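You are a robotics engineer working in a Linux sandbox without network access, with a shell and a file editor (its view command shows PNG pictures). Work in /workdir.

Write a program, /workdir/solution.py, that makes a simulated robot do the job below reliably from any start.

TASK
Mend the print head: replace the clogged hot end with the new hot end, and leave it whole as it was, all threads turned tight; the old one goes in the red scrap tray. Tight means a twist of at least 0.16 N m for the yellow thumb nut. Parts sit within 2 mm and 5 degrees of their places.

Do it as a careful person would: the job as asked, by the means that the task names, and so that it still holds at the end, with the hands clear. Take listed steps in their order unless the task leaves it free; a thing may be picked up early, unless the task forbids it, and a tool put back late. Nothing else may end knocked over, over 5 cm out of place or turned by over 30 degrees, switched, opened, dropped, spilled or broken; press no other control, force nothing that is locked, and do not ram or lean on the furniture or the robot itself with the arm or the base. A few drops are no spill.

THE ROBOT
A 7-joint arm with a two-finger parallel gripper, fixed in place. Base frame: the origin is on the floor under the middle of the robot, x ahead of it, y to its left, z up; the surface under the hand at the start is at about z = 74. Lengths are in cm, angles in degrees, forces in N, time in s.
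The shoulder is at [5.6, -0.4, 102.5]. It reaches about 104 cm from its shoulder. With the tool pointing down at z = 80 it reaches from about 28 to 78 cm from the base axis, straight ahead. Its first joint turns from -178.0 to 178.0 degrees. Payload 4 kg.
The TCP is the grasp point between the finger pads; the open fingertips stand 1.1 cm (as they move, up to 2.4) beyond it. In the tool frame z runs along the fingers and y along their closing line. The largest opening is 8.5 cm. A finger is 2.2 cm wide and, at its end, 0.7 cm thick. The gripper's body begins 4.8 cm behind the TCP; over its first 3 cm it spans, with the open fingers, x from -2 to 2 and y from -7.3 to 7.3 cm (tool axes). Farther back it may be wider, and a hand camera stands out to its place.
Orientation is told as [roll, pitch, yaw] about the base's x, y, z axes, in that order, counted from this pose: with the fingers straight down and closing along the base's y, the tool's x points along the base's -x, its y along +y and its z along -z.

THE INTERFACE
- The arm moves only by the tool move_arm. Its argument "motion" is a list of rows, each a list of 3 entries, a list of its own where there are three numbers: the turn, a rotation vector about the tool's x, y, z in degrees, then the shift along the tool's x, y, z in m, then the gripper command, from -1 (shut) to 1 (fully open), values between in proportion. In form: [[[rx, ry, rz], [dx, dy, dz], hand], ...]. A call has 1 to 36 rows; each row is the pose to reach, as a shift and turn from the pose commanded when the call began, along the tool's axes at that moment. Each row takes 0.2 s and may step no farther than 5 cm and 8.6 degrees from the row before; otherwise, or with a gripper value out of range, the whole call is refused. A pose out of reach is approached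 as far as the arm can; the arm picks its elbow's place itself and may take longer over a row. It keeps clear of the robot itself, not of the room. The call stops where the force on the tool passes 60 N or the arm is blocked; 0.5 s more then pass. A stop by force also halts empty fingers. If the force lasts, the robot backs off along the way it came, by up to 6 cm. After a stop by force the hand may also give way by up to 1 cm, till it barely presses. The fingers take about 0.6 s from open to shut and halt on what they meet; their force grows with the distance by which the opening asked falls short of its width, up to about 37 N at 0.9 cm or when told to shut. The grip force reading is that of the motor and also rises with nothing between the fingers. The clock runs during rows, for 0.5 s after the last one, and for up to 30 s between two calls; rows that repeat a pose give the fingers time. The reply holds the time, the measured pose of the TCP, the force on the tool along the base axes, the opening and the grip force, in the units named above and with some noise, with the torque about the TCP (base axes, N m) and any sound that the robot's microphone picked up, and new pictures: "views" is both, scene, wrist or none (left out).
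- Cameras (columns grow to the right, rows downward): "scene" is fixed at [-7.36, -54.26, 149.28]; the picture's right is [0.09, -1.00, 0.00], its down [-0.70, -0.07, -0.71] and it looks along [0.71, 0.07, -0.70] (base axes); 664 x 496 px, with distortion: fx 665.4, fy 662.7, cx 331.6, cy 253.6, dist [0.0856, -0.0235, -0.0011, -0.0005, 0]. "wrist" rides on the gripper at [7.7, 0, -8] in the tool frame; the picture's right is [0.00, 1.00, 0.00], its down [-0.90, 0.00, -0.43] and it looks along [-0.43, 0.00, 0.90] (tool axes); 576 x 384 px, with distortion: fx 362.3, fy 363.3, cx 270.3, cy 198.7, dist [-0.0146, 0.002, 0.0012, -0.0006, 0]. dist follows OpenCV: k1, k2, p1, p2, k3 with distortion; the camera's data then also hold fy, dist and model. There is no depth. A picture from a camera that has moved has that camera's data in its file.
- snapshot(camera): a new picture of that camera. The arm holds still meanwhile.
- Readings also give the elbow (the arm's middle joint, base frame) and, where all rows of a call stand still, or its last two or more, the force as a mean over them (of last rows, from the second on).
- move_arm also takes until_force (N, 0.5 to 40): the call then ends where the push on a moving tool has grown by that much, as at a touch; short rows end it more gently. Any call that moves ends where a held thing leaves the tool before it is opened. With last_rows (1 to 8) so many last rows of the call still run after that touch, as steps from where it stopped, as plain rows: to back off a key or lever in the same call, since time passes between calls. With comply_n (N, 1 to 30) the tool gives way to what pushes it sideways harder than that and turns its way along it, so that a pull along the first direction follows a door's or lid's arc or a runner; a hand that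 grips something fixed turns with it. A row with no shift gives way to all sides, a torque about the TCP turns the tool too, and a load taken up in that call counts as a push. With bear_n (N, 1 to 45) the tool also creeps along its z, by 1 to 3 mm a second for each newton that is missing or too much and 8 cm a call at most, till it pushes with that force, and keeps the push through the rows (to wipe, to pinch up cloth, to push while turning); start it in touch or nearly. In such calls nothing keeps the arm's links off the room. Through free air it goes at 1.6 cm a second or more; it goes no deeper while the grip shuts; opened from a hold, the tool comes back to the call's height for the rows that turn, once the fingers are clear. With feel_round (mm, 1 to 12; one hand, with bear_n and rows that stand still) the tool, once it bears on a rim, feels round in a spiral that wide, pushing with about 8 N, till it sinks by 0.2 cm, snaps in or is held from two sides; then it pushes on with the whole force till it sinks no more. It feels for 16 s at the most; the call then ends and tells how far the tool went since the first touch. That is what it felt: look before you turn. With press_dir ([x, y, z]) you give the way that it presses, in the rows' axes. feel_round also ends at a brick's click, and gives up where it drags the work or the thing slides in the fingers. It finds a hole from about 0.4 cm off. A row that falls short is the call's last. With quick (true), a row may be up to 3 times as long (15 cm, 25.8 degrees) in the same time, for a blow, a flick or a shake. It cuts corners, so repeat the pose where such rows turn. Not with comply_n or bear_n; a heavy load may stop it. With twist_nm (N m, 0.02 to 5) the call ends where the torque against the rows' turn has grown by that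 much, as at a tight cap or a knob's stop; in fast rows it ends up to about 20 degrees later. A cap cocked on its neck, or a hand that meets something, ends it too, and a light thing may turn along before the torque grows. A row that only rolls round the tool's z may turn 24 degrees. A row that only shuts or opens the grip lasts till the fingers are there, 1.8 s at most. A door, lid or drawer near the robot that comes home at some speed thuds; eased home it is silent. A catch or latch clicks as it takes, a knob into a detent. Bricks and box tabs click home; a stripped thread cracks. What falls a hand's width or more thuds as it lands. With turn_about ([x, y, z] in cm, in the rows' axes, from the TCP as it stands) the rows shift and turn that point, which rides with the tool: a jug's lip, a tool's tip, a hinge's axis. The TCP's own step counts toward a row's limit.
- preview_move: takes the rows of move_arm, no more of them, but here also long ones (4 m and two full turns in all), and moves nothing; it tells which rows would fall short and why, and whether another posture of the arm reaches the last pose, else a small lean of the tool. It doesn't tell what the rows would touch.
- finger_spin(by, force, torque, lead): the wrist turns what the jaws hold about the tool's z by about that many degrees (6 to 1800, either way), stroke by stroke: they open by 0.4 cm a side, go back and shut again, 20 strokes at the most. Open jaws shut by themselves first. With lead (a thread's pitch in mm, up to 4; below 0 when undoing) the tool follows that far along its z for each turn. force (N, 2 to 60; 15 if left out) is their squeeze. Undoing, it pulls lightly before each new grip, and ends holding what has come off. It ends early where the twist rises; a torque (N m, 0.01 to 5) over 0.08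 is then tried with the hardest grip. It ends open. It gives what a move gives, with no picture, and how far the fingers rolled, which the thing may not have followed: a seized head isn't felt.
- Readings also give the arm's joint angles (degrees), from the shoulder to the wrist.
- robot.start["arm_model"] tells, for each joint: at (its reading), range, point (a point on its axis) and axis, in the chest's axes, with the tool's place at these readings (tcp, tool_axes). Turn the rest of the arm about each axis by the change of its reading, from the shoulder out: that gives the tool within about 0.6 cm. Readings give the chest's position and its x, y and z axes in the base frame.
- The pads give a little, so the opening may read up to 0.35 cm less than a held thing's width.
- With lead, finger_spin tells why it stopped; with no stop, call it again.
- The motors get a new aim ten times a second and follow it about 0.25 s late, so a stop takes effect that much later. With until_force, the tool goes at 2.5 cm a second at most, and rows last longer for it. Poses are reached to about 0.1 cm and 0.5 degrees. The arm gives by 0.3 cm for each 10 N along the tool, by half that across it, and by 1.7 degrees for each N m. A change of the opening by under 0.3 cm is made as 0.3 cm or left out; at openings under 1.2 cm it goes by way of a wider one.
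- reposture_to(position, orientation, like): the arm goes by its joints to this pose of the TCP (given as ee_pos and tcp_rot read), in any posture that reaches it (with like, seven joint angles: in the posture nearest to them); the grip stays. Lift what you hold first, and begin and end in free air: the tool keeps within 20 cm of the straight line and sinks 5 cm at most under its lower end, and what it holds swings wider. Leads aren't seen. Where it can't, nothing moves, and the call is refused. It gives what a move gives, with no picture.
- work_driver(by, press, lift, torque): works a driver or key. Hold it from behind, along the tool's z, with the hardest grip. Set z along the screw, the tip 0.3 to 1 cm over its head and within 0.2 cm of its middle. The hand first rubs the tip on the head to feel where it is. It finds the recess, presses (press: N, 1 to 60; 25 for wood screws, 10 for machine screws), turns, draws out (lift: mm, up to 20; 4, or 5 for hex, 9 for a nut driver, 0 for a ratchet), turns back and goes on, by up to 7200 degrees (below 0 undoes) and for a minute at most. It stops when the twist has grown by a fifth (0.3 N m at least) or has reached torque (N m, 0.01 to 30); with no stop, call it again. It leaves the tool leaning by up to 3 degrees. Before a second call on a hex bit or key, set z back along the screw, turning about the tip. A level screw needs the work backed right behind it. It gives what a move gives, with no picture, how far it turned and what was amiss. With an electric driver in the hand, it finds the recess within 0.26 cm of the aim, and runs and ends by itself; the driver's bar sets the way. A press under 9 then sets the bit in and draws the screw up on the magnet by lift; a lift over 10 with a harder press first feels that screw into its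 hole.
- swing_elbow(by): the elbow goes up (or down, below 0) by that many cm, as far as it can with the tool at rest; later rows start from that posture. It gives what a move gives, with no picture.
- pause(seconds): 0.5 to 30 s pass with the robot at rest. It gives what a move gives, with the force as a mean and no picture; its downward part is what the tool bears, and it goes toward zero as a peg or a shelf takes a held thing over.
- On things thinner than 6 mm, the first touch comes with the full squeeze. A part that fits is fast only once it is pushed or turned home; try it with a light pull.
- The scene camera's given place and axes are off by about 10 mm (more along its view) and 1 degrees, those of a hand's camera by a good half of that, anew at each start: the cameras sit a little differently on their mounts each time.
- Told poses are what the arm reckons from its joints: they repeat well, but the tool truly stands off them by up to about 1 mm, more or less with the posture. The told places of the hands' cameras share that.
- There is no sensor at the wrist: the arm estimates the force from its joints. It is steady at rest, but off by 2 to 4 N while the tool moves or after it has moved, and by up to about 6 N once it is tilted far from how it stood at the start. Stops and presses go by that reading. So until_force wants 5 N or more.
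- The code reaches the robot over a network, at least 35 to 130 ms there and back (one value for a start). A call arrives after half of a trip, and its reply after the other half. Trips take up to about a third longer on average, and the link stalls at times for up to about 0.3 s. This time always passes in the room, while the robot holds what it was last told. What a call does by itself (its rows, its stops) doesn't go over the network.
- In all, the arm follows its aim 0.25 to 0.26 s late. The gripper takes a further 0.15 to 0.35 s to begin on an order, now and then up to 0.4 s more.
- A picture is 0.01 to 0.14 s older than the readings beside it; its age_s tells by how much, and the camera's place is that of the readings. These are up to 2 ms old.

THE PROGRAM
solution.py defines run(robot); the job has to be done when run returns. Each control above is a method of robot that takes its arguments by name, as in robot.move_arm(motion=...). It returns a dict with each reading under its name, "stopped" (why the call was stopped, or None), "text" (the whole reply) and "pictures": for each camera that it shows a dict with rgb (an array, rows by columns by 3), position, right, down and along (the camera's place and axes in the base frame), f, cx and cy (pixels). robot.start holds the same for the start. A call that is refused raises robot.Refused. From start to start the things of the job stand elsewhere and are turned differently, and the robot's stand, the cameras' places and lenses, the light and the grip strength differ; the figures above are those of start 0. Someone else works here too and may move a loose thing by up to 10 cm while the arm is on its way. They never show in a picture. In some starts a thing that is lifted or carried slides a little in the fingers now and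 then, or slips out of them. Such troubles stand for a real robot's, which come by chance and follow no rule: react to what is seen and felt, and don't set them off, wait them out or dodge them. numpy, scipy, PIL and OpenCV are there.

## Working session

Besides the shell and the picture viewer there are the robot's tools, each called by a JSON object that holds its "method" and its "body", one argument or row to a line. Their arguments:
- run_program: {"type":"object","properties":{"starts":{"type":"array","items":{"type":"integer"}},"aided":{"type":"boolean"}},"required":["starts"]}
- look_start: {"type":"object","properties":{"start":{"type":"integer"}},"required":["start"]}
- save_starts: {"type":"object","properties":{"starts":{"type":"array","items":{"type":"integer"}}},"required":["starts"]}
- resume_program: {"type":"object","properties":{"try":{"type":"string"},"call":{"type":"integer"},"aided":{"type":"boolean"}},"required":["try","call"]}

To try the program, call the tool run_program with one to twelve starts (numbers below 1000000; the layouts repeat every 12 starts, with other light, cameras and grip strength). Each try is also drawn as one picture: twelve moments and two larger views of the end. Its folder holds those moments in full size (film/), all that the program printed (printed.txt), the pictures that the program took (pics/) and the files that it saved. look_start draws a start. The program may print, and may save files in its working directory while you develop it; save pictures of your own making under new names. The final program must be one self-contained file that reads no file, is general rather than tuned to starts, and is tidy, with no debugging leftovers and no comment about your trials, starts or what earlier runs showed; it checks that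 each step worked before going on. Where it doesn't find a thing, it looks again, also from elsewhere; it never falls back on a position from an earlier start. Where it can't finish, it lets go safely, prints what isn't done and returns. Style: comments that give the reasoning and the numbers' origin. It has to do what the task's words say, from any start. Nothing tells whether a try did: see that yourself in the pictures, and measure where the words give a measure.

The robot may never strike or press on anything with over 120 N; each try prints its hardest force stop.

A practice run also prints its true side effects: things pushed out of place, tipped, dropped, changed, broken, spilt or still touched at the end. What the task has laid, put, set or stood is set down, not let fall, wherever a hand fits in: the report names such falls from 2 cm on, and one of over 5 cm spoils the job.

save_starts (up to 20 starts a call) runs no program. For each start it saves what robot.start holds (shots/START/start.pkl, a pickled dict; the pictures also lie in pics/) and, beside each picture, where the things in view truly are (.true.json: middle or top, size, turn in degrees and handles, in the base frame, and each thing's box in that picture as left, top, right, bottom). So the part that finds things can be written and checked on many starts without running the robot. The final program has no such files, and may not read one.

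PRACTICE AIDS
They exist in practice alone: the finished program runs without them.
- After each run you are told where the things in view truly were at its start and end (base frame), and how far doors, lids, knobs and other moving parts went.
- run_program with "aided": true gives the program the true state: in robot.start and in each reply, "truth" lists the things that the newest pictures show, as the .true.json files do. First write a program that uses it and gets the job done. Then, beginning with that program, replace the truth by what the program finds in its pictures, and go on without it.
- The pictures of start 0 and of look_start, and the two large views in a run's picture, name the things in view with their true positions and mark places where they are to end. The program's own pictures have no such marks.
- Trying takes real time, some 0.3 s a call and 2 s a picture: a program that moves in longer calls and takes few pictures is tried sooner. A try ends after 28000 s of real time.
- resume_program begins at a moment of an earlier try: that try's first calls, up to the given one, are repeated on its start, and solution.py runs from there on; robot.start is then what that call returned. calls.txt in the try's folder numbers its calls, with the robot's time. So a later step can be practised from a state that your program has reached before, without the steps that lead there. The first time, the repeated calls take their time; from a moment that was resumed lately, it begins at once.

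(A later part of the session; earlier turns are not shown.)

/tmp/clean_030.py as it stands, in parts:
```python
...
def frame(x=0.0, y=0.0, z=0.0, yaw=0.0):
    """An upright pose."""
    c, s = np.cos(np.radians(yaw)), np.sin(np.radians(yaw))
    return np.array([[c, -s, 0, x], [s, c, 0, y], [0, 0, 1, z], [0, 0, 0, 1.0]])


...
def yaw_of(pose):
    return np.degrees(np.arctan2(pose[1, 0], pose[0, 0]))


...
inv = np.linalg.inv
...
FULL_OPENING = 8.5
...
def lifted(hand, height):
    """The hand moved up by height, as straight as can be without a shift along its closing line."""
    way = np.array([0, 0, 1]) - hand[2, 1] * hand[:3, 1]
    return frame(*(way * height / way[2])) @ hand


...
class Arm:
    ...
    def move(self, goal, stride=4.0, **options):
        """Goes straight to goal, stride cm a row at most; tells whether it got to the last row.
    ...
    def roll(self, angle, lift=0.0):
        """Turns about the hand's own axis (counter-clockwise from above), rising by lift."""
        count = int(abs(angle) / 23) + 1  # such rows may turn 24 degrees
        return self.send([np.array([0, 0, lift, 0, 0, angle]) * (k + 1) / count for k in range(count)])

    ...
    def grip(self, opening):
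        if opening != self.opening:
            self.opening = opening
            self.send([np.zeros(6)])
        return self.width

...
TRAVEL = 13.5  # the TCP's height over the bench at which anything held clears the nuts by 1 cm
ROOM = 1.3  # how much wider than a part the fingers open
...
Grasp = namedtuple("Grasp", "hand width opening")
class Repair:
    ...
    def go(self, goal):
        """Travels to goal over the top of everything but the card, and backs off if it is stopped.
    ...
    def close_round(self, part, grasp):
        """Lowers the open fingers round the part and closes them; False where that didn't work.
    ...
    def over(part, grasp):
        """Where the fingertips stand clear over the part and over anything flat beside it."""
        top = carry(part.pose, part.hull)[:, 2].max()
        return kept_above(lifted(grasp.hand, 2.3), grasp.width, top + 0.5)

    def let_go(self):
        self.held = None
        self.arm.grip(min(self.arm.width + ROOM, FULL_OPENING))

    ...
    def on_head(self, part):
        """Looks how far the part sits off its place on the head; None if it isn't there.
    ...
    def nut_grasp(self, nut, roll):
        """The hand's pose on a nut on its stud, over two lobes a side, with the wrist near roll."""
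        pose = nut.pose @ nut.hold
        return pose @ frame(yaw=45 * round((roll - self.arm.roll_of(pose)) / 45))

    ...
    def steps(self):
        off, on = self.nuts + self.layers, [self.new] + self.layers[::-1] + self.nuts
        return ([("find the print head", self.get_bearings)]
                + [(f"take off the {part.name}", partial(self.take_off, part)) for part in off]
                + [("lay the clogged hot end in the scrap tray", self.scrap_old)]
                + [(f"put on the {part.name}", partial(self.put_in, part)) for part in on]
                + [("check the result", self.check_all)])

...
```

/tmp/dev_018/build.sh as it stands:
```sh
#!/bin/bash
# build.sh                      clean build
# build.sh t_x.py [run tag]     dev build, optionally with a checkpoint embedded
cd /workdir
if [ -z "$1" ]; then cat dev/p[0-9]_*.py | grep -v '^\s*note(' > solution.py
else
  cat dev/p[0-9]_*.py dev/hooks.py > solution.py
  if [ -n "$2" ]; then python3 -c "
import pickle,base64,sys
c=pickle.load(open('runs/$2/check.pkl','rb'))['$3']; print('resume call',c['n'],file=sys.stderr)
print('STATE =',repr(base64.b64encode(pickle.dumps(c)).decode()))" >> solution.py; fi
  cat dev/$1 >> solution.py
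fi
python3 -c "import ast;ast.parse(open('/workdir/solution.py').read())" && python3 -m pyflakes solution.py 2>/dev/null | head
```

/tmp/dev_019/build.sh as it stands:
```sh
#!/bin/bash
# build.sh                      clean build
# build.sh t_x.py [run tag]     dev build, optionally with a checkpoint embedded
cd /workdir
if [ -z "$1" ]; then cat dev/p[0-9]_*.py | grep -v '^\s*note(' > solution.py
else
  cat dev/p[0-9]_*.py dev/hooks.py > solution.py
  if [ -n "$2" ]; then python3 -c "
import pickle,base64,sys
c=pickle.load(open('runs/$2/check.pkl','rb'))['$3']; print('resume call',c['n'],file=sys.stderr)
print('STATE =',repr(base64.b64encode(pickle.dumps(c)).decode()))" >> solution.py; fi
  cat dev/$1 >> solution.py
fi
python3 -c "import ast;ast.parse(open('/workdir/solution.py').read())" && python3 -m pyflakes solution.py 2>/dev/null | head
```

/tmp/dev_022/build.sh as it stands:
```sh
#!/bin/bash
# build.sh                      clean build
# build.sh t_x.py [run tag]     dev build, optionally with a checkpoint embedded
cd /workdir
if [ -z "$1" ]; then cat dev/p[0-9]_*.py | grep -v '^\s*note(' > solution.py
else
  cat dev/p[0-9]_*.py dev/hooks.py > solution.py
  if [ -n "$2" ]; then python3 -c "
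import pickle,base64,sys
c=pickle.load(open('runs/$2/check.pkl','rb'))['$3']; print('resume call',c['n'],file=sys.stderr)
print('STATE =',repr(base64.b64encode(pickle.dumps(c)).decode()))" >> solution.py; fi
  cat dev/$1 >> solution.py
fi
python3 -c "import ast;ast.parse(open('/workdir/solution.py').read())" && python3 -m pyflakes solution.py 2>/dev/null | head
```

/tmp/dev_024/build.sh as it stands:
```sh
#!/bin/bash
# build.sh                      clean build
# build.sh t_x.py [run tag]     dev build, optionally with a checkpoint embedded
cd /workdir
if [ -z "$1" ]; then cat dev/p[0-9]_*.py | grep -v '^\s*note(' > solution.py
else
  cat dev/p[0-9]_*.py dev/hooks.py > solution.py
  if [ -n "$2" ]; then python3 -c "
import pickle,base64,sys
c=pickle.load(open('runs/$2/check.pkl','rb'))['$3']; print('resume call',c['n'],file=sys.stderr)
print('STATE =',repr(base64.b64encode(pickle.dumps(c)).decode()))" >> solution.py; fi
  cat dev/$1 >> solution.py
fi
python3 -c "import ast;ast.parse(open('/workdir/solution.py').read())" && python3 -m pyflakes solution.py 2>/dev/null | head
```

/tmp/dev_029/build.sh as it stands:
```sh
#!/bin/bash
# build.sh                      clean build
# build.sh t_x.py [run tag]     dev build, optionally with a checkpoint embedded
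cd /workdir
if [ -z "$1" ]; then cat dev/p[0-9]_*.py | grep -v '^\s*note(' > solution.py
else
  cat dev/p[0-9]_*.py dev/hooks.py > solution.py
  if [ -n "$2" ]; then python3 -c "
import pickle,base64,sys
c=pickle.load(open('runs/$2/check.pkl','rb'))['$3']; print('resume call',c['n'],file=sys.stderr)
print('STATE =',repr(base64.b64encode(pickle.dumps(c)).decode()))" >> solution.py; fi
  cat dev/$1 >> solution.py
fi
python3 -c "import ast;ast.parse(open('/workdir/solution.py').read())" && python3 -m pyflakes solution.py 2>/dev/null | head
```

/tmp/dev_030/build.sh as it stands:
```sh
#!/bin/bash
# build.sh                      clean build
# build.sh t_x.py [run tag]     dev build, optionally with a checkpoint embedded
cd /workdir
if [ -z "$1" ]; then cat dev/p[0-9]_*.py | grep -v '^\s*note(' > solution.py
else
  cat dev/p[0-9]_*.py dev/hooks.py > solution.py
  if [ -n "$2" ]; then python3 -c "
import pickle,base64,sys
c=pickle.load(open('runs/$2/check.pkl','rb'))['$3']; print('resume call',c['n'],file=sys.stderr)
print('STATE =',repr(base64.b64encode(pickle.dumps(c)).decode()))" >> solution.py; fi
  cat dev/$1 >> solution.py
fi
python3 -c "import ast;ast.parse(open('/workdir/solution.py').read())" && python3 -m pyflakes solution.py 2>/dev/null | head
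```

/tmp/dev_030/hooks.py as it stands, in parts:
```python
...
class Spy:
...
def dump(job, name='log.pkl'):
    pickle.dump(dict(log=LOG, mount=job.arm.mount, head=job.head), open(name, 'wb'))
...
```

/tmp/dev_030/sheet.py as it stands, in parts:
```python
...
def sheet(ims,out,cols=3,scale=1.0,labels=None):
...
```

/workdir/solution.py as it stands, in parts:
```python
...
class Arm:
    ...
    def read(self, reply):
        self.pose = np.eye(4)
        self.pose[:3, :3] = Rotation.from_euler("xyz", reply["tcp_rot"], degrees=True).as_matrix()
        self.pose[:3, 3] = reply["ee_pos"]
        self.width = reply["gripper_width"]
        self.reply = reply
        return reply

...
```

```bash
cd /workdir; sed -n 120,290p dev/p5_find.py; cat dev/sheet.py | head -40
```

```text
def hull_pose(views, outlines, part, point, bench):
    """The pose in which the part's hull fills its outlines, however it lies; good to 0.15 cm or so.

    Outlines are compared by how far they reach in 24 directions, which leaves holes aside.
    """
    ends = np.array([outline[(outline[:, 0] @ BEARINGS.T).argmax(0), 0] for outline in outlines])
    reach = (ends * BEARINGS).sum(2) + 0.5
    # Where the picture's border or a finger cuts an outline, the part may reach on.
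    cut = np.array([~view.shows(uv + 3 * BEARINGS, margin=0) for view, uv in zip(views, ends)])
    hull = part.hull - part.patch

    def gaps(points):
        over = np.stack([(view.pixels(points) @ BEARINGS.T).max(-2) for view in views], -2) - reach
        return np.where(cut, np.minimum(over, 0), over)

    def residuals(change, start):
        points = carry(start @ screw_motion(change * [0.1, 0.1, 0.1, 3, 3, 3]), hull)
        over = points[:, 2].min() - bench  # it can't sink in, and is likely to rest on the bench
        return np.r_[softened(gaps(points), 1.5).ravel(), 30 * min(over, 0), softened(15 * over, 2)]

    attitudes = Rotation.random(600, random_state=0).as_matrix()
    costs = (softened(gaps(point + hull @ attitudes.transpose(0, 2, 1)), 3) ** 2).sum((1, 2))
    fits = []
    for attitude in attitudes[np.argsort(costs)[:16]]:
        start = frame(*point)
        start[:3, :3] = attitude
        fit = least_squares(residuals, np.zeros(6), args=(start,), method="lm", max_nfev=250)
        fits.append((fit.cost, start @ screw_motion(fit.x * [0.1, 0.1, 0.1, 3, 3, 3])))
    pose = min(fits, key=lambda fit: fit[0])[1]
    note('hull', part.name, np.percentile(abs(gaps(carry(pose, hull))), [50, 70, 90]), np.sort([f[0] for f in fits])[[0, 3, 7]])
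    if np.percentile(abs(gaps(carry(pose, hull))), 70) > 5:
        return None
    return steadied(pose @ frame(*-part.patch), part, bench)


def steadied(pose, part, bench):
    """The pose laid squarely on its nearest face, if that is within 0.25 cm of the bench."""
    if isinstance(part, Nut):  # its hull is round, so its y may as well be level
        pose = pose @ frame(yaw=np.degrees(np.arctan2(pose[2, 1], pose[2, 0])))
    up = pose[2, :3]
    tip = np.cross(np.sign(up) * (abs(up) == abs(up).max()), up)
    square = pose @ frame(*part.patch) @ screw_motion(np.r_[0, 0, 0, np.degrees(tip)]) @ frame(*-part.patch)
    afloat = part.bottom(square) - bench
    if np.linalg.norm(tip) * part.width / 2 > 0.25 or afloat > 0.25:
        return pose
    return frame(z=-afloat) @ square


def leaning_hot_end(views, part, point, bench):
    """The best pose of a hot end that leans or lies on something, and the share of edges that fit."""
    level, fits = level_guess(views[-1], part, point), [(None, 0.0, 0.0)]
    for angle in range(-32, 33, 8) if level is not None else ():
        guess = level @ frame(*part.patch) @ pitched(angle) @ frame(*-part.patch)
        pose, share = fit_pose(views, part.model, guess, [0.4, 0.4, 0.4, 0, 8, 6], WIDE)
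        afloat = abs(part.bottom(pose) - bench)  # one end most likely rests on the bench
        note('lean', angle, np.degrees(np.arcsin(pose[2, 0])), share, part.bottom(pose) - bench, carry(pose, [-.3, 0, 0])[2] - bench)
        if abs(pose[2, 0]) > 0.12 or pose[2, 3] > bench + FIN_RADIUS + 0.2:
            fits.append((pose, share, share - min(afloat, 0.4) / 4))
    return max(fits, key=lambda fit: fit[2])[:2]


def shows_mark(views, part, pose):
    """1 where a layer's mark shows at this pose, -1 where it should and doesn't, else 0."""
    if part.mark is None:
        return 0
    points = carry(pose, np.add(part.mark, [[0, 0, 0], [0, 1.2, 0], [0, -1.2, 0]]))
    contrasts = []
    for view in views:
        sight, uv = view.pose[:3, 3] - points[0], view.pixels(points)
        if sight @ pose[:3, 2] > 0.35 * np.linalg.norm(sight) and view.shows(uv).all():
            red = view.sample(uv)[:, 0] + 0.05
            contrasts.append(min(abs(red[1:] - red[0]) / np.maximum(red[1:], red[0])))
    note(None, 'mark', contrasts)
    return 0 if not contrasts else 1 if np.median(contrasts) > 0.35 else -1


def right_way_round(views, part, pose, flips):
    """Of the ways in which a layer's outline is the same, the one that its mark shows.

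    Where that leaves a choice, it is taken to have turned as little as may be.
    """
    ways = [pose @ frame(*part.patch, turn) @ pitched(flip) @ frame(*-part.patch)
            for turn in range(0, 360, 90) for flip in flips]

    def merit(way):
        # Without a mark both faces are alike, and the upper one is as good as the other.
        right = way[2, 2] > -0.1 if part.mark is None else shows_mark(views, part, way)
        return right, np.trace(way[:3, :3].T @ part.pose[:3, :3])

    return max(ways, key=merit)


def flat_pose(views, part, point, bench):
    """The part's pose if it lies flat and face up at point, good to 0.05 cm, and the share that fits."""
    resting = bench - part.hull[:, 2].min()
    pose = level_guess(views[-1], part, np.r_[point[:2], resting + part.patch[2]])
    if pose is None:
        return None, 0.0
    for _ in range(2):  # the guess still pulls on the first fit
        pose, share = fit_pose(views, part.model, pose, [0.3, 0.3, 0.3, 0, 0, 4])
        if isinstance(part, Layer):
            pose = right_way_round(views, part, pose, [0])
    note('flat', part.name, share, pose[2, 3] - resting, point[2] - resting - part.patch[2])
    # An upturned nut has the same outline, but its knob is 0.4 cm lower.
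    if abs(pose[2, 3] - resting) > 0.2 or shows_mark(views, part, pose) < 0:
        return None, 0.0
    return frame(z=resting - pose[2, 3]) @ pose, share


def propped_pose(views, part, point):
    """A layer's pose if it lies face up on or against something, else None."""
    pose = level_guess(views[-1], part, point)
    for _ in range(3):
        pose, share = fit_pose(views, part.model, pose, [0.4, 0.4, 0.4, 10, 10, 5], WIDE)
        pose = right_way_round(views, part, pose, [0])
    note('propped', share, lean_of(pose))
    return pose if share > 0.72 and shows_mark(views, part, pose) >= 0 else None


def spot_part(views, part, patch, bench):
    """The pose of the part behind a patch in the first picture, or None; the others are close-ups.

    Also tells whether it lies flat and face up on the bench.
    """
    point, outlines = follow_patch(views, part, patch)
    if point is None:
        return None, False
    pose, share = flat_pose(views[1:], part, point, bench)
    if isinstance(part, HotEnd):
        leaning, its_share = leaning_hot_end(views[1:], part, point, bench)
        note('leaning', its_share)
        if its_share > max(share + 0.08, 0.55):  # lying flat is the likelier
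            return leaning, False
        return (pose, True) if share > 0.55 else (None, False)
    if share > 0.55:
        return pose, True
    pose = propped_pose(views[1:], part, point) if isinstance(part, Layer) else None
    if pose is None:
        pose = hull_pose(views, outlines, part, point, bench)
        if pose is not None and isinstance(part, Layer):
            pose = right_way_round(views, part, pose, [0, 180])
    return pose, False


def spot_tray(view, bench):
    """The scrap tray's pose, with x across it, from its red outline at the rim's height."""
    for outline in outlines_of(joined(view.paint("red"), 9)):
        if len(outline) > 50:
            rim = view.on_level(outline, bench + TRAY_RIM)[:, :2]
            middle, (a, b), yaw = cv2.minAreaRect(rim.astype(np.float32))
            note('tray', a, b)
            if abs(min(a, b) - TRAY_SIZE[0]) < 1.3 and abs(max(a, b) - TRAY_SIZE[1]) < 1.3:
                return frame(*middle, bench, yaw if a < b else yaw + 90)
    return None


def steel_in_tray(view, tray):
    """Whether a hot end's fins (4 to 5 cm2 from above) show inside the tray."""
    return any((abs(carry(inv(tray), patch.middle)[:2]) < np.divide(TRAY_SIZE, 2)).all()
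               for patch in view.patches("steel", tray[2, 3] + TRAY_FLOOR + FIN_RADIUS, 1.5))


def spot_card(view, head):
    """The card's foot as a pose (x pointing under the card) and its two ends along y, or None."""
    bench = head[2, 3]
    outlines = [outline for outline in outlines_of(joined(view.paint("white"), 5)) if len(outline) > 60]
    best, longest = None, 8.0  # nothing else that is white has so long a straight edge
    for outline in outlines:
        points = view.on_level(outline, bench)[view.shows(outline[:, 0].astype(float))]
        points = points[carry(inv(head), points)[:, 0] > 0]  # the floor before the bench is as pale
        if len(points) < 40:
import sys,pickle,numpy as np,cv2
def load(run):
    return pickle.load(open(f'/workdir/runs/{run}/log.pkl','rb'))
def sheet(ims,out,cols=3,scale=1.0,labels=None):
    h=max(i.shape[0] for i in ims); w=max(i.shape[1] for i in ims)
    rows=(len(ims)+cols-1)//cols
    W=np.zeros((rows*h,cols*w,3),np.uint8)
    for k,i in enumerate(ims):
        i=np.ascontiguousarray(i).copy()
        if i.ndim==2: i=np.dstack([i]*3)
        if labels: cv2.putText(i,str(labels[k]),(4,16),0,0.55,(255,0,255),2)
        W[k//cols*h:k//cols*h+i.shape[0],k%cols*w:k%cols*w+i.shape[1]]=i
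    if scale!=1: W=cv2.resize(W,None,fx=scale,fy=scale,interpolation=cv2.INTER_AREA if scale<1 else cv2.INTER_CUBIC)
    cv2.imwrite(out,W[...,::-1])
if __name__=='__main__':
    L=load(sys.argv[1]); tags=sys.argv[2].split(',') if len(sys.argv)>2 and sys.argv[2] else None
    ims=[];lab=[]
    for t,r in L:
        if t and (tags is None or t in tags):
            for c,p in (r.get('pictures') or {}).items(): ims.append(p['rgb']);lab.append(t)
    sheet(ims,'/tmp/a.png',cols=int(sys.argv[3]) if len(sys.argv)>3 else 3,scale=float(sys.argv[4]) if len(sys.argv)>4 else 1,labels=lab)
```

```bash
cd /workdir; python3 - <<'E'
import sys,glob,cv2
sys.path.insert(0,'dev')
from sheet import sheet
fs=sorted(glob.glob('runs/030_start50/pics/*_wrist.png'))
sel=[f for f in fs if int(f.split('/')[-1][:3]) in (10,245,270,272,275,277,279,281,283,286,289,321)]
sheet([cv2.imread(f)[...,::-1] for f in sel],'/tmp/a.png',cols=3,scale=0.85,labels=[f.split('/')[-1][:3] for f in sel])
print([f.split('/')[-1][:3] for f in fs])
E
```

```text
['000', '003', '005', '007', '010', '012', '015', '019', '032', '034', '139', '142', '243', '245', '267', '270', '272', '275', '277', '279', '281', '283', '286', '289', '321', '323', '339', '341', '343', '346', '349', '351', '353', '355', '358', '360', '362', '389', '391', '393', '395', '397', '399', '402', '406', '425', '427', '429', '431', '433', '438', '453', '470', '472', '476', '478', '480', '482', '484', '488', '506', '522', '527', '529', '531', '533', '535', '539', '564', '579', '583', '585', '587', '589', '591', '595', '605', '607', '609', '611', '613', '616', '620', '634', '637', '641', '643', '645', '647', '649', '653', '666', '681', '685', '687', '689', '691', '693', '697', '712', '764', '771', '773', '775', '777', '779', '783', '798', '851', '857',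 '859']
```

View /tmp/a.png

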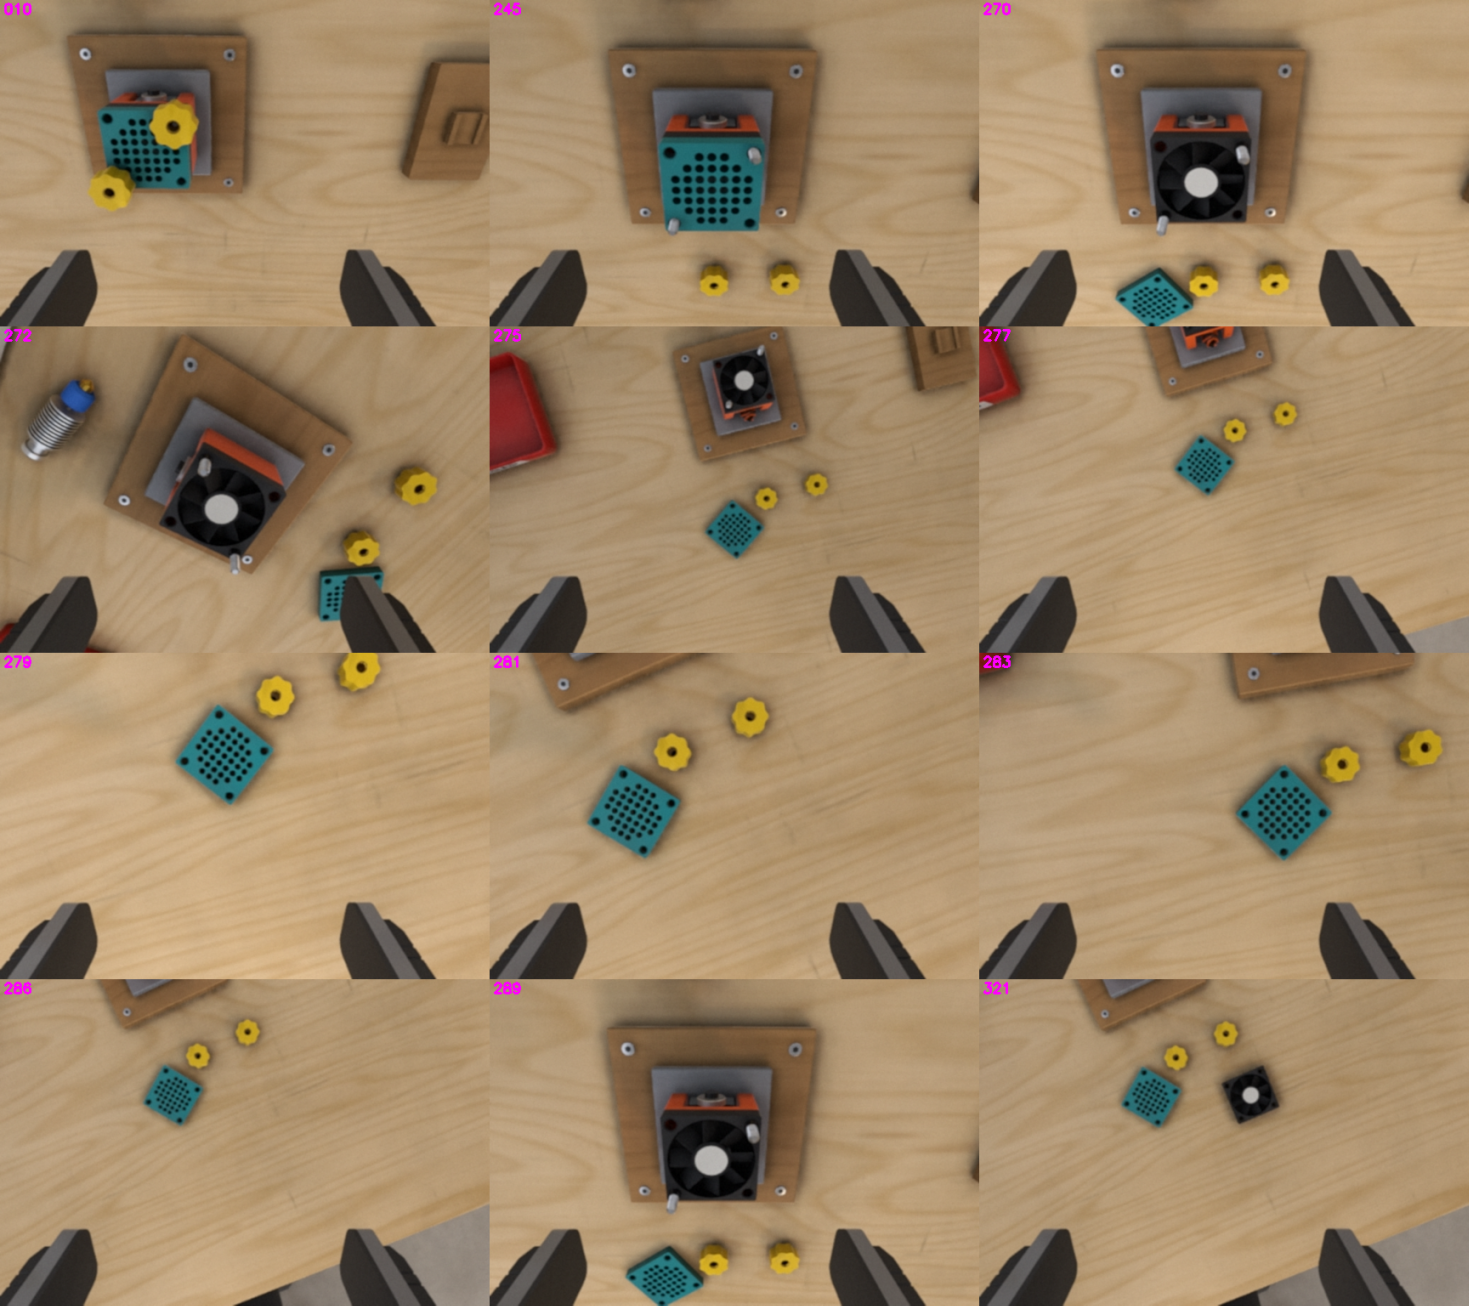

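```bash
cd /workdir; grep -n -A22 "def spin_tight" dev/p4*.py; for s in 29 47 48 49 50 51 52 53 54 55 56 57; do python3 - $s <<'E'
import sys
s=sys.argv[1]
L=[l.split() for l in open(f'/workdir/runs/030_start{s}/calls.txt')]
print(s,[(l[0],round(float(l[1])-float(L[i-1][1]),1)) for i,l in enumerate(L) if l[3]=='finger_spin'], 'reposture',sum(l[3]=='reposture_to' for l in L))
E
done; cat dev/t_all.py dev/hooks.py; grep -h -i "spin\|tight" runs/024_start2[678]/notes.txt runs/024_start30/notes.txt | cut -c1-330
```

```text
237:    def spin_tight(self, torque):
238-        """Turns a nut on by up to two turns; tells whether the twist rose to torque."""
239-        reply = self.read(self.robot.finger_spin(by=720, torque=torque, lead=10 * PITCH))
240-        self.aim, self.opening = self.pose.copy(), self.width
241-        note('spin', torque, reply["stopped"], reply["fingers rolled"], reply["strokes"])
242-        return "rose to the torque" in (reply["stopped"] or "")
243-
244-    def holds(self):
245-        """Empty fingers go to the opening asked."""
246-        return self.width > self.opening + 0.2
247-
248-    def grip(self, opening):
249-        if opening != self.opening:
250-            self.opening = opening
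251-            self.send([np.zeros(6)])
252-        return self.width
253-
254-    def look(self):
255-        """A picture of the hand's camera, at rest and with the fingers masked out.
256-
257-        The camera's pose is taken from the tool's readings, so that what is seen and what
258-        is commanded share one frame.
259-        """
29 [('583', 29.5), ('666', 28.5)] reposture 15
47 [('746', 28.6), ('825', 29.2)] reposture 25
48 [('606', 29.5), ('685', 29.8)] reposture 7
49 [('640', 29.4), ('719', 28.8)] reposture 17
50 [('703', 28.9), ('786', 28.2)] reposture 5
51 [('634', 27.9), ('745', 36.5)] reposture 5
52 [('558', 28.9), ('639', 28.3)] reposture 4
53 [('680', 27.9), ('757', 36.7)] reposture 20
54 [('743', 29.3), ('866', 28.9)] reposture 6
55 [('630', 44.5), ('724', 28.8)] reposture 25
56 [('631', 28.5), ('714', 28.9)] reposture 17
57 [('592', 37.1), ('674', 36.0)] reposture 18
def run(robot):
    robot = Spy(robot); job = Repair(robot); arm = job.arm
    try:
        for n, (name, step) in enumerate(job.steps()):
            step(); note(name); checkpoint(job, f's{n}')
        print('done')
    except Exception as e:
        traceback.print_exc(file=sys.stdout); note('FAILED', repr(e))
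        arm.look(); arm.look_from_afar()
        if job.head is not None:
            job.give_up(); job.survey(carry(job.head, [-8, 0, 0]))
    finally: dump(job)


# ---- dev hooks ----
import pickle, time, base64, copy, sys, traceback
LOG = []; CHECK = {}; SPY = []
np.set_printoptions(suppress=True, linewidth=250, precision=3)
def note(*a):
    if a[0] is None: return
    with open('notes.txt', 'a') as f: print(f'[{SPY[0].n if SPY else 0}]', *[np.round(x, 3) if isinstance(x, (float, np.floating, np.ndarray)) else x for x in a], file=f)
class Spy:
    def __init__(s, robot, n=0): s._r = robot; s.start = robot.start; s.Refused = robot.Refused; s.n = n; LOG.append(('start', {}, robot.start)); SPY.append(s)
    def __getattr__(s, name):
        f = getattr(s._r, name)
        def call(**kw):
            r = f(**kw); s.n += 1
            fr = sys._getframe(1); st = []
            while fr and fr.f_code.co_name != 'run': st.append(fr.f_code.co_name); fr = fr.f_back
            LOG.append((f'{s.n} ' + '/'.join(st[::-1]) + ':' + name, kw, r))
            t = r.get('text') or ''
            if r.get('stopped') and 'until_force' not in kw: note('STOP', st[::-1][-3:], r['stopped'][:150])
            for l in t.split('\n'):
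                if l.startswith(('sound', 'heard')): note('SOUND', l)
            return r
        return call
def dump(job, name='log.pkl'):
    pickle.dump(dict(log=LOG, mount=job.arm.mount, head=job.head), open(name, 'wb'))
def parts_of(job): return job.nuts + job.layers + [job.old, job.new]
def checkpoint(job, tag):
    a = job.arm
    CHECK[tag] = dict(n=SPY[0].n, tray=job.tray, scrapped=job.scrapped, head=job.head, cards=job.cards, held=job.held, poses=[p.pose for p in parts_of(job)], spots=[p.spot for p in parts_of(job)], mounted=[p.mounted for p in parts_of(job)],
                      arm={k: v for k, v in a.__dict__.items() if k not in ('robot', 'reply')})
    CHECK[tag] = copy.deepcopy(CHECK[tag])
    pickle.dump(CHECK, open('check.pkl', 'wb')); note('CHECKPOINT', tag, 't', a.reply['t'])
def restore(robot):
    c = pickle.loads(base64.b64decode(STATE))
    robot = Spy(robot, c['n'])
    init = Arm.__init__; Arm.__init__ = lambda s, r: None
    job = Repair(robot); Arm.__init__ = init
    job.arm.__dict__.update(c['arm']); job.arm.robot = robot; job.arm.read(robot.start)
    job.head, job.cards, job.held = c['head'], c['cards'], c['held']
    job.tray, job.scrapped = c.get('tray'), c.get('scrapped', False)
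    for p, q in zip(parts_of(job), c['poses']): p.pose = q
    for p, q in zip(parts_of(job), c.get('spots', [])): p.spot = q
    for p, q in zip(parts_of(job), c['mounted']): p.mounted = q
    return job
def truth(job, name):
    job.arm.look()
    return [(t['centre'], t['yaw'], t['tilt']) for t in job.arm.reply.get('truth') or [] if name in t['name'] and 'centre' in t]
[629] STOP ['put_in', 'screw_on', 'spin_tight'] the twist at the wrist rose to the torque asked for
[629] spin 0.3 the twist at the wrist rose to the torque asked for 261.0 4
[708] STOP ['put_in', 'screw_on', 'spin_tight'] the twist at the wrist rose to the torque asked for
[708] spin 0.3 the twist at the wrist rose to the torque asked for 254.0 4
[593] STOP ['put_in', 'screw_on', 'spin_tight'] the twist at the wrist rose to the torque asked for
[593] spin 0.3 the twist at the wrist rose to the torque asked for 263.0 5
[676] STOP ['put_in', 'screw_on', 'spin_tight'] the twist at the wrist rose to the torque asked for
[676] spin 0.3 the twist at the wrist rose to the torque asked for 254.0 4
[563] STOP ['put_in', 'screw_on', 'spin_tight'] the twist at the wrist rose to the torque asked for
[563] spin 0.3 the twist at the wrist rose to the torque asked for 264.0 4
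[646] STOP ['put_in', 'screw_on', 'spin_tight'] the twist at the wrist rose to the torque asked for
[646] spin 0.3 the twist at the wrist rose to the torque asked for 254.0 5
[594] STOP ['put_in', 'screw_on', 'spin_tight'] the twist at the wrist rose to the torque asked for
[594] spin 0.3 the twist at the wrist rose to the torque asked for 250.0 4
[680] STOP ['put_in', 'screw_on', 'spin_tight'] the twist at the wrist rose to the torque asked for
[680] spin 0.3 the twist at the wrist rose to the torque asked for 252.0 4
```

```bash
cd /workdir; cmp solution.py /tmp/clean_030.py && echo same; sed -n 1,140p dev/p4*.py; sed -n 200,245p dev/p4*.py
```

```text
same

# --------------------------------------------------------------------------------------
# The arm. Poses are those of the hand frame: at the TCP, z up along the fingers.
# --------------------------------------------------------------------------------------

USUAL_BENCH = 74.0  # under the hand at first, by the robot's data; only the first glance rests on it
FULL_OPENING = 8.5
WRIST_LENGTH = 31.0  # from the TCP up to the wrist's pitch joint (robot.start["arm_model"])
ARM_SPAN = 71.6  # shoulder to that joint, with the elbow still bent by about 25 degrees
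ARM_FOLD = 28.0  # the same with the elbow nearly at its limit
HALF_PAD = 1.1
# How far the hand may tip about its closing line with its fingertips on the bench before
# the camera (below 0) or the other side comes within 1 cm of it.
LEANS = (-41, 51)


class Trouble(Exception):
    """A step didn't work, and trying again hasn't helped."""


class Slipped(Exception):
    """The part is no longer between the fingers."""


def tip_drop(opening):
    """How far the fingertips stand below the TCP.

    They swing on 5.7 cm links, between the 1.1 cm (open) and 2.4 cm that the robot's data give.
    """
    return 2.4 - 5.7 + np.sqrt(5.7 ** 2 - (opening / 2 - 0.62) ** 2)


def finger_boxes(opening):
    """Pads, finger backs and links as boxes in the hand frame, a little over their told sizes."""
    half, tip = opening / 2, -tip_drop(opening)
    one_side = [box(-1.15, 1.15, half, half + 0.8, tip, tip + 3.8),
                box(-1.2, 1.2, half + 0.3, half + 1.7, tip + 1.6, tip + 3.8),
                box(-1.5, 1.5, half, half + 2.6, tip + 3.4, tip + 5.6),
                box(-2.0, 2.0, 0.0, half + 4.0, tip + 5.2, 8.0)]
    return one_side + [corners * [1, -1, 1] for corners in one_side]


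def fingertips(hand, opening):
    """The four inner corners of the fingers' ends."""
    return carry(hand, [(a * HALF_PAD, b * opening / 2, -tip_drop(opening)) for a, b in CORNERS])


def lifted(hand, height):
    """The hand moved up by height, as straight as can be without a shift along its closing line."""
    way = np.array([0, 0, 1]) - hand[2, 1] * hand[:3, 1]
    return frame(*(way * height / way[2])) @ hand


def kept_above(hand, opening, level):
    return lifted(hand, max(level - fingertips(hand, opening)[:, 2].min(), 0))


def laying(held):
    """How a held part is best laid down: its tip from face up, and the hand's lean for that."""
    pitch = np.degrees(np.arctan2(-held[0, 2], held[2, 2]))
    ways = [(tip, wrap(pitch + tip)) for tip in (0, -90, 90, 180)]
    return next((tip, lean) for tip, lean in ways if LEANS[0] <= lean <= LEANS[1])


def hand_points(opening):
    """Points all over the underside of the hand, with 0.15 cm to spare sideways.

    The three boxes over the fingers are the camera, its counterpart and the wrist.
    """
    points = []
    for corners in finger_boxes(opening) + [box(-10.3, -2, -2.2, 2.2, 6.5, 12), box(2, 7.5, -2.2, 2.2, 8.5, 14),
                                            box(-9, 5, -5, 5, 13, 20)]:
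        low, high = corners.min(0), corners.max(0)
        points += [(x, y, low[2]) for x in np.linspace(low[0] - 0.15, high[0] + 0.15, 7)
                   for y in np.linspace(low[1] - 0.15, high[1] + 0.15, 5)]
    return np.array(points)


class Arm:
    def __init__(self, robot):
        self.robot = robot
        self.read(robot.start)
        self.aim = self.pose.copy()  # the commanded pose, from which the rows of a call count
        self.opening = min(self.width, FULL_OPENING)  # the commanded opening
        pictures, below = robot.start["pictures"], np.r_[self.pose[:2, 3], USUAL_BENCH]
        self.gains = {camera: colour_gains(picture, below) for camera, picture in pictures.items()}
        self.mount = inv(self.pose) @ told_camera(pictures["wrist"])
        joint = robot.start["arm_model"]["point"]
        self.shoulder = np.add(robot.start["chest position"], [joint[0][0], joint[0][1], joint[1][2]])

    def read(self, reply):
        self.pose = np.eye(4)
        self.pose[:3, :3] = Rotation.from_euler("xyz", reply["tcp_rot"], degrees=True).as_matrix()
        self.pose[:3, 3] = reply["ee_pos"]
        self.width = reply["gripper_width"]
        self.reply = reply
        return reply

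    def bearing(self, point):
        """The direction of a point from the arm's first joint."""
        return np.degrees(np.arctan2(point[1] - self.shoulder[1], point[0] - self.shoulder[0]))

    def roll_of(self, pose):
        """About what the last joint reads there: 0 with the camera on the far side."""
        return wrap(yaw_of(pose) - self.bearing(pose[:3, 3]) - 180)

    def stretch(self, pose):
        return np.linalg.norm(carry(pose, [0, 0, WRIST_LENGTH]) - self.shoulder)

    def can_take(self, pose):
        """Whether the hand can stand so just over the bench, with every joint off its limits."""
        pitch, roll = np.degrees(np.arcsin(np.clip(-pose[2, :2], -1, 1)))
        outward = pose[:3, 2] @ frame(yaw=self.bearing(pose[:3, 3]))[:3, 0]  # past 20 degrees the wrist ends
        return (ARM_FOLD < self.stretch(pose) <= ARM_SPAN and abs(self.roll_of(pose)) < 150 and outward < 0.35
                and lean_of(pose) < LEANS[1] and pitch > LEANS[0] and abs(roll) < 46)

    def twisted(self):
        """Whether the elbow has strayed sideways or the wrist has flipped over."""
        angles = self.reply["joint angles"]
        return abs(angles[2]) > 20 or abs(angles[4]) > 90

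    def leaned(self, pose, angle, pivot=(0, 0, 0)):
        """The pose with its top tipped toward the robot, about a point of the hand frame."""
        about = frame(*carry(pose, pivot), self.bearing(pose[:3, 3]))
        return about @ pitched(-angle) @ inv(about) @ pose

    def within_reach(self, pose, pivot=(0, 0, 0)):
        """The pose, leaned no more than the arm's length asks."""
        for angle in range(0, 46):
            if self.stretch(self.leaned(pose, angle, pivot)) <= ARM_SPAN:
                break
        return self.leaned(pose, angle, pivot)

    def send(self, steps, **options):
        """Runs rows given as shifts and turns in the hand frame; tells whether they all ran."""
        grip = float(np.clip(2 * self.opening / FULL_OPENING - 1, -1, 1))
        flip = np.diag(DOWN)[:3]
        rows = [[(flip * step[3:]).tolist(), (flip * step[:3] / 100).tolist(), grip] for step in steps]
        reply = self.read(self.robot.move_arm(motion=rows, **options))
        self.aim = self.pose.copy() if reply["stopped"] else self.aim @ screw_motion(steps[-1])

    def unwind(self, goal):
        """Goes to goal by the joints, into the plain elbow-up posture."""
        like = [self.bearing(goal[:3, 3]), 45, 0, 60, 0, 75, self.roll_of(goal)]
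        angles = Rotation.from_matrix(goal[:3, :3]).as_euler("xyz", degrees=True)
        try:
            self.read(self.robot.reposture_to(position=goal[:3, 3].tolist(), orientation=angles.tolist(),
                                              like=[float(a) for a in like]))
        except self.robot.Refused:
            return self.glide(goal)
        self.aim = self.pose.copy()
        return True

    def settle(self, goal, within=0.04):
        """Goes to goal as nearly as the readings can tell.

        The joints stick on steps under 0.07 cm, so each new try comes down from 0.4 cm above.
        """
        arrived = self.glide(goal, 2.0)
        for _ in range(4):
            if not arrived or np.linalg.norm((self.pose - goal)[:2, 3]) < within:
                break
            self.move(frame(z=0.4) @ goal)
            arrived = self.glide(goal)
        return arrived

    def roll(self, angle, lift=0.0):
        """Turns about the hand's own axis (counter-clockwise from above), rising by lift."""
        count = int(abs(angle) / 23) + 1  # such rows may turn 24 degrees
        return self.send([np.array([0, 0, lift, 0, 0, angle]) * (k + 1) / count for k in range(count)])

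    def roll_about(self, axis, angle, lift):
        """The same about the z of a pose in the hand's frame, in two calls of under half a turn."""
        shares = np.linspace(0, 0.5, int(abs(angle) / 16.6) + 2)[1:]
        steps = [six_of(axis @ frame(z=lift * share, yaw=angle * share) @ inv(axis)) for share in shares]
        return self.send(steps) and self.send(steps)

    def spin_tight(self, torque):
        """Turns a nut on by up to two turns; tells whether the twist rose to torque."""
        reply = self.read(self.robot.finger_spin(by=720, torque=torque, lead=10 * PITCH))
        self.aim, self.opening = self.pose.copy(), self.width
        note('spin', torque, reply["stopped"], reply["fingers rolled"], reply["strokes"])
        return "rose to the torque" in (reply["stopped"] or "")

    def holds(self):
        """Empty fingers go to the opening asked."""
```

```bash
cd /workdir; cat > dev/t_tight.py <<'E'
def nut_truth(job, nut):
    job.go(job.head @ frame(*nut.seat[:2, 3], TRAVEL, 180))
    job.arm.grip(FULL_OPENING)
    r = job.robot.snapshot(camera='wrist')
    at = (job.head @ nut.seat)[:2, 3]
    ts = [t for t in r.get('truth') or [] if 'nut' in t['name'] and 'centre' in t]
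    t = min(ts, key=lambda t: np.linalg.norm(np.array(t['centre'][:2]) - at))
    return round(t['centre'][2], 3), round(t['yaw'], 1)
def run(robot):
    robot = Spy(robot); job = Repair(robot); arm = job.arm
    try:
        for n, (name, step) in enumerate(job.steps()):
            step()
            if n == 0: print('first', [nut_truth(job, nut) for nut in job.nuts])
        for nut in job.nuts:
            before = nut_truth(job, nut)
            job.on_head(nut)
            seat = job.head @ nut.seat
            nut.pose = seat @ frame(yaw=yaw_of(inv(seat) @ nut.pose))
            grasp = Grasp(job.nut_grasp(nut, 0), nut.width, nut.width + ROOM)
            arm.grip(grasp.opening); job.go(job.over(nut, grasp))
            ok = job.close_round(nut, grasp)
            zero = job.robot.pause(seconds=1.0)['torque'][2]; tq = []
            for k in range(25):
                arm.roll(-1.0)
                tq.append(round(job.robot.pause(seconds=0.5)['torque'][2] - zero, 2))
                if abs(tq[-1]) >= 0.2: break
            job.let_go(); arm.move(lifted(arm.aim, 4), 2.0)
            print(nut.name, ok, 'z,yaw', before, '->', nut_truth(job, nut), 'torque per degree', tq)
    except Exception as e:
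        traceback.print_exc(file=sys.stdout)
    finally: dump(job)
E
dev/build.sh t_tight.py
```

```text
(no output)
```

{"method": "run_program", "body": {
  "starts": [51,54,52,50],
  "aided": true
}}

```text
start 51: the program ran to its end; ended at 1263 s after 797 calls; force stops 0; side effects: none; picture: runs/031_start51/film.png
truly, at the start (base frame, cm): new hot end middle [26.2, -74.7, 75.4], turned -144.0 degrees; orange fan shroud middle [38.2, -59.4, 77.5], turned -135.0 degrees; black cooling fan middle [38.2, -59.4, 79.6], turned -135.0 degrees; teal fan grille middle [38.2, -59.4, 80.5], turned -135.0 degrees; yellow thumb nut middle [38.2, -56.6, 81.6], turned -135.0 degrees; yellow thumb nut middle [38.2, -62.2, 81.6], turned -135.0 degrees; clogged hot end middle [38.0, -59.2, 77.5], turned -135.0 degrees; red scrap tray top [61.5, -41.7, 74.4], turned -132.0 degrees; red scrap tray middle [61.5, -41.7, 75.4], turned -132.0 degrees
truly, at the end (base frame, cm): new hot end middle [38.0, -59.1, 77.5], turned -135.0 degrees; orange fan shroud middle [38.1, -59.4, 77.5], turned -135.0 degrees; black cooling fan middle [38.2, -59.5, 79.6], turned -135.0 degrees; teal fan grille middle [38.1, -59.4, 80.5], turned -135.0 degrees; yellow thumb nut middle [38.2, -56.6, 81.6], turned 126.0 degrees; yellow thumb nut middle [38.2, -62.2, 81.6], turned 114.0 degrees; clogged hot end middle [61.8, -40.3, 75.5], turned -132.0 degrees; red scrap tray top [61.5, -41.7, 74.4], turned -132.0 degrees; spare part rest middle [32.8, -76.6, 75.0], turned -118.0 degrees; leaflet middle [59.4, -77.7, 87.3], turned -135.0 degrees; red scrap tray middle [61.5, -41.7, 75.4], turned -132.0 degrees
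first [(81.6, -135.0), (81.6, -135.0)]
near thumb nut True z,yaw (81.6, 127.0) -> (81.6, 126.0) torque per degree [0.42]
far thumb nut True z,yaw (81.6, 117.0) -> (81.6, 114.0) torque per degree [0.04, 0.01, -0.08, -0.3]

start 54: the program ran to its end; ended at 1223 s after 744 calls; force stops 0; side effects: none; picture: runs/031_start54/film.png
truly, at the start (base frame, cm): new hot end middle [16.4, -70.1, 75.1], turned 75.0 degrees; orange fan shroud middle [38.2, -59.4, 77.5], turned -135.0 degrees; black cooling fan middle [38.2, -59.4, 79.6], turned -135.0 degrees; teal fan grille middle [38.2, -59.4, 80.5], turned -135.0 degrees; yellow thumb nut middle [38.2, -56.6, 81.6], turned -135.0 degrees; yellow thumb nut middle [38.2, -62.2, 81.6], turned -135.0 degrees; clogged hot end middle [38.0, -59.2, 77.5], turned -135.0 degrees; red scrap tray top [61.5, -41.7, 74.4], turned -132.0 degrees; red scrap tray middle [61.5, -41.7, 75.4], turned -132.0 degrees
truly, at the end (base frame, cm): new hot end middle [38.0, -59.2, 77.5], turned -135.0 degrees; orange fan shroud middle [38.2, -59.4, 77.5], turned -135.0 degrees; black cooling fan middle [38.2, -59.4, 79.6], turned -136.0 degrees; teal fan grille middle [38.2, -59.4, 80.5], turned -135.0 degrees; yellow thumb nut middle [38.2, -56.6, 81.6], turned 122.0 degrees; yellow thumb nut middle [38.2, -62.2, 81.6], turned -155.0 degrees; clogged hot end middle [60.4, -41.7, 75.5], turned -132.0 degrees; red scrap tray top [61.5, -41.7, 74.4], turned -132.0 degrees; leaflet middle [49.8, -84.2, 87.3], turned -127.0 degrees; spare part rest middle [18.0, -77.0, 75.0], turned -146.0 degrees; red scrap tray middle [61.5, -41.7, 75.4], turned -132.0 degrees
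first [(81.6, -135.0), (81.6, -135.0)]
near thumb nut True z,yaw (81.6, 124.0) -> (81.6, 122.0) torque per degree [0.16, 0.24]
far thumb nut True z,yaw (81.6, -153.0) -> (81.6, -155.0) torque per degree [0.08, 0.22]

start 52: the program ran to its end; ended at 1130 s after 696 calls; force stops 0; side effects: none; picture: runs/031_start52/film.png
truly, at the start (base frame, cm): new hot end middle [58.2, -31.3, 75.1], turned 164.0 degrees; orange fan shroud middle [69.0, -25.0, 77.5], turned -90.0 degrees; black cooling fan middle [69.0, -25.0, 79.6], turned -90.0 degrees; teal fan grille middle [69.0, -25.0, 80.5], turned -90.0 degrees; yellow thumb nut middle [67.0, -23.0, 81.6], turned -90.0 degrees; yellow thumb nut middle [71.0, -27.0, 81.6], turned -90.0 degrees; clogged hot end middle [68.7, -25.0, 77.5], turned -90.0 degrees; red scrap tray top [73.0, 4.0, 74.4], turned -87.0 degrees
truly, at the end (base frame, cm): new hot end middle [68.7, -25.0, 77.5], turned 90.0 degrees; orange fan shroud middle [69.0, -25.1, 77.5], turned -90.0 degrees; black cooling fan middle [69.0, -25.0, 79.6], turned -90.0 degrees; teal fan grille middle [69.0, -25.1, 80.5], turned -90.0 degrees; yellow thumb nut middle [67.0, -23.0, 81.6], turned -133.0 degrees; yellow thumb nut middle [71.0, -27.0, 81.6], turned -129.0 degrees; clogged hot end middle [72.3, 3.2, 75.5], turned -88.0 degrees; red scrap tray top [73.0, 4.0, 74.4], turned -87.0 degrees; leaflet middle [92.1, -30.6, 87.3], turned -101.0 degrees; spare part rest middle [69.0, -48.0, 75.0], turned -90.0 degrees; red scrap tray middle [73.0, 4.0, 75.4], turned -87.0 degrees
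first [(81.6, -90.0), (81.6, -90.0)]
near thumb nut True z,yaw (81.6, -131.0) -> (81.6, -133.0) torque per degree [0.06, 0.0, -0.02, 0.2]
far thumb nut True z,yaw (81.6, -128.0) -> (81.6, -129.0) torque per degree [0.17, 0.3]

start 50: the program ran to its end; ended at 1219 s after 744 calls; force stops 0; side effects: none; picture: runs/031_start50/film.png
truly, at the start (base frame, cm): new hot end middle [47.0, -65.6, 75.1], turned -61.0 degrees; orange fan shroud middle [38.2, -59.4, 77.5], turned -135.0 degrees; black cooling fan middle [38.2, -59.4, 79.6], turned -135.0 degrees; teal fan grille middle [38.2, -59.4, 80.5], turned -135.0 degrees; yellow thumb nut middle [38.2, -56.6, 81.6], turned -135.0 degrees; yellow thumb nut middle [38.2, -62.2, 81.6], turned -135.0 degrees; clogged hot end middle [38.0, -59.2, 77.5], turned -135.0 degrees; red scrap tray top [61.5, -41.7, 74.4], turned -132.0 degrees; red scrap tray middle [61.5, -41.7, 75.4], turned -132.0 degrees
truly, at the end (base frame, cm): new hot end middle [38.0, -59.2, 77.5], turned -135.0 degrees; orange fan shroud middle [38.2, -59.4, 77.5], turned -135.0 degrees; black cooling fan middle [38.2, -59.4, 79.6], turned -135.0 degrees; teal fan grille middle [38.2, -59.4, 80.5], turned -135.0 degrees; yellow thumb nut middle [38.2, -56.6, 81.6], turned 145.0 degrees; yellow thumb nut middle [38.2, -62.2, 81.6], turned -170.0 degrees; clogged hot end middle [60.5, -41.8, 75.5], turned -132.0 degrees; red scrap tray top [61.5, -41.7, 74.4], turned -132.0 degrees; spare part rest middle [21.9, -75.7, 75.0], turned -135.0 degrees; leaflet middle [63.8, -69.3, 87.3], turned -138.0 degrees; red scrap tray middle [61.5, -41.7, 75.4], turned -132.0 degrees
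first [(81.6, -135.0), (81.6, -135.0)]
near thumb nut True z,yaw (81.6, 145.0) -> (81.6, 145.0) torque per degree [0.13, 0.22]
far thumb nut True z,yaw (81.6, -168.0) -> (81.6, -170.0) torque per degree [0.19, 0.27]
```

```bash
cd /workdir; python3 - <<'E'
p='dev/t_tight.py'; s=open(p).read()
a=s.index("            zero = job.robot.pause"); b=s.index("            job.let_go()")
s=s[:a]+'''            zero = job.robot.pause(seconds=1.0)['torque'][2]; tq = []
            for k in range(6):
                arm.roll(-2.5)
                tq.append(round(job.robot.pause(seconds=0.5)['torque'][2], 2))
            tq = dict(zero=zero, tighten=tq)
'''+s[b:]
s=s.replace("'torque per degree'","'torque per 2.5 degrees'")
s=s.replace("            if n == 0: print('first', [nut_truth(job, nut) for nut in job.nuts])\n","")
open(p,'w').write(s)
E
dev/build.sh t_tight.py; tail -25 solution.py
```

```text
    t = min(ts, key=lambda t: np.linalg.norm(np.array(t['centre'][:2]) - at))
    return round(t['centre'][2], 3), round(t['yaw'], 1)
def run(robot):
    robot = Spy(robot); job = Repair(robot); arm = job.arm
    try:
        for n, (name, step) in enumerate(job.steps()):
            step()
        for nut in job.nuts:
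            before = nut_truth(job, nut)
            job.on_head(nut)
            seat = job.head @ nut.seat
            nut.pose = seat @ frame(yaw=yaw_of(inv(seat) @ nut.pose))
            grasp = Grasp(job.nut_grasp(nut, 0), nut.width, nut.width + ROOM)
            arm.grip(grasp.opening); job.go(job.over(nut, grasp))
            ok = job.close_round(nut, grasp)
            zero = job.robot.pause(seconds=1.0)['torque'][2]; tq = []
            for k in range(6):
                arm.roll(-2.5)
                tq.append(round(job.robot.pause(seconds=0.5)['torque'][2], 2))
            tq = dict(zero=zero, tighten=tq)
            job.let_go(); arm.move(lifted(arm.aim, 4), 2.0)
            print(nut.name, ok, 'z,yaw', before, '->', nut_truth(job, nut), 'torque per 2.5 degrees', tq)
    except Exception as e:
        traceback.print_exc(file=sys.stdout)
    finally: dump(job)
```

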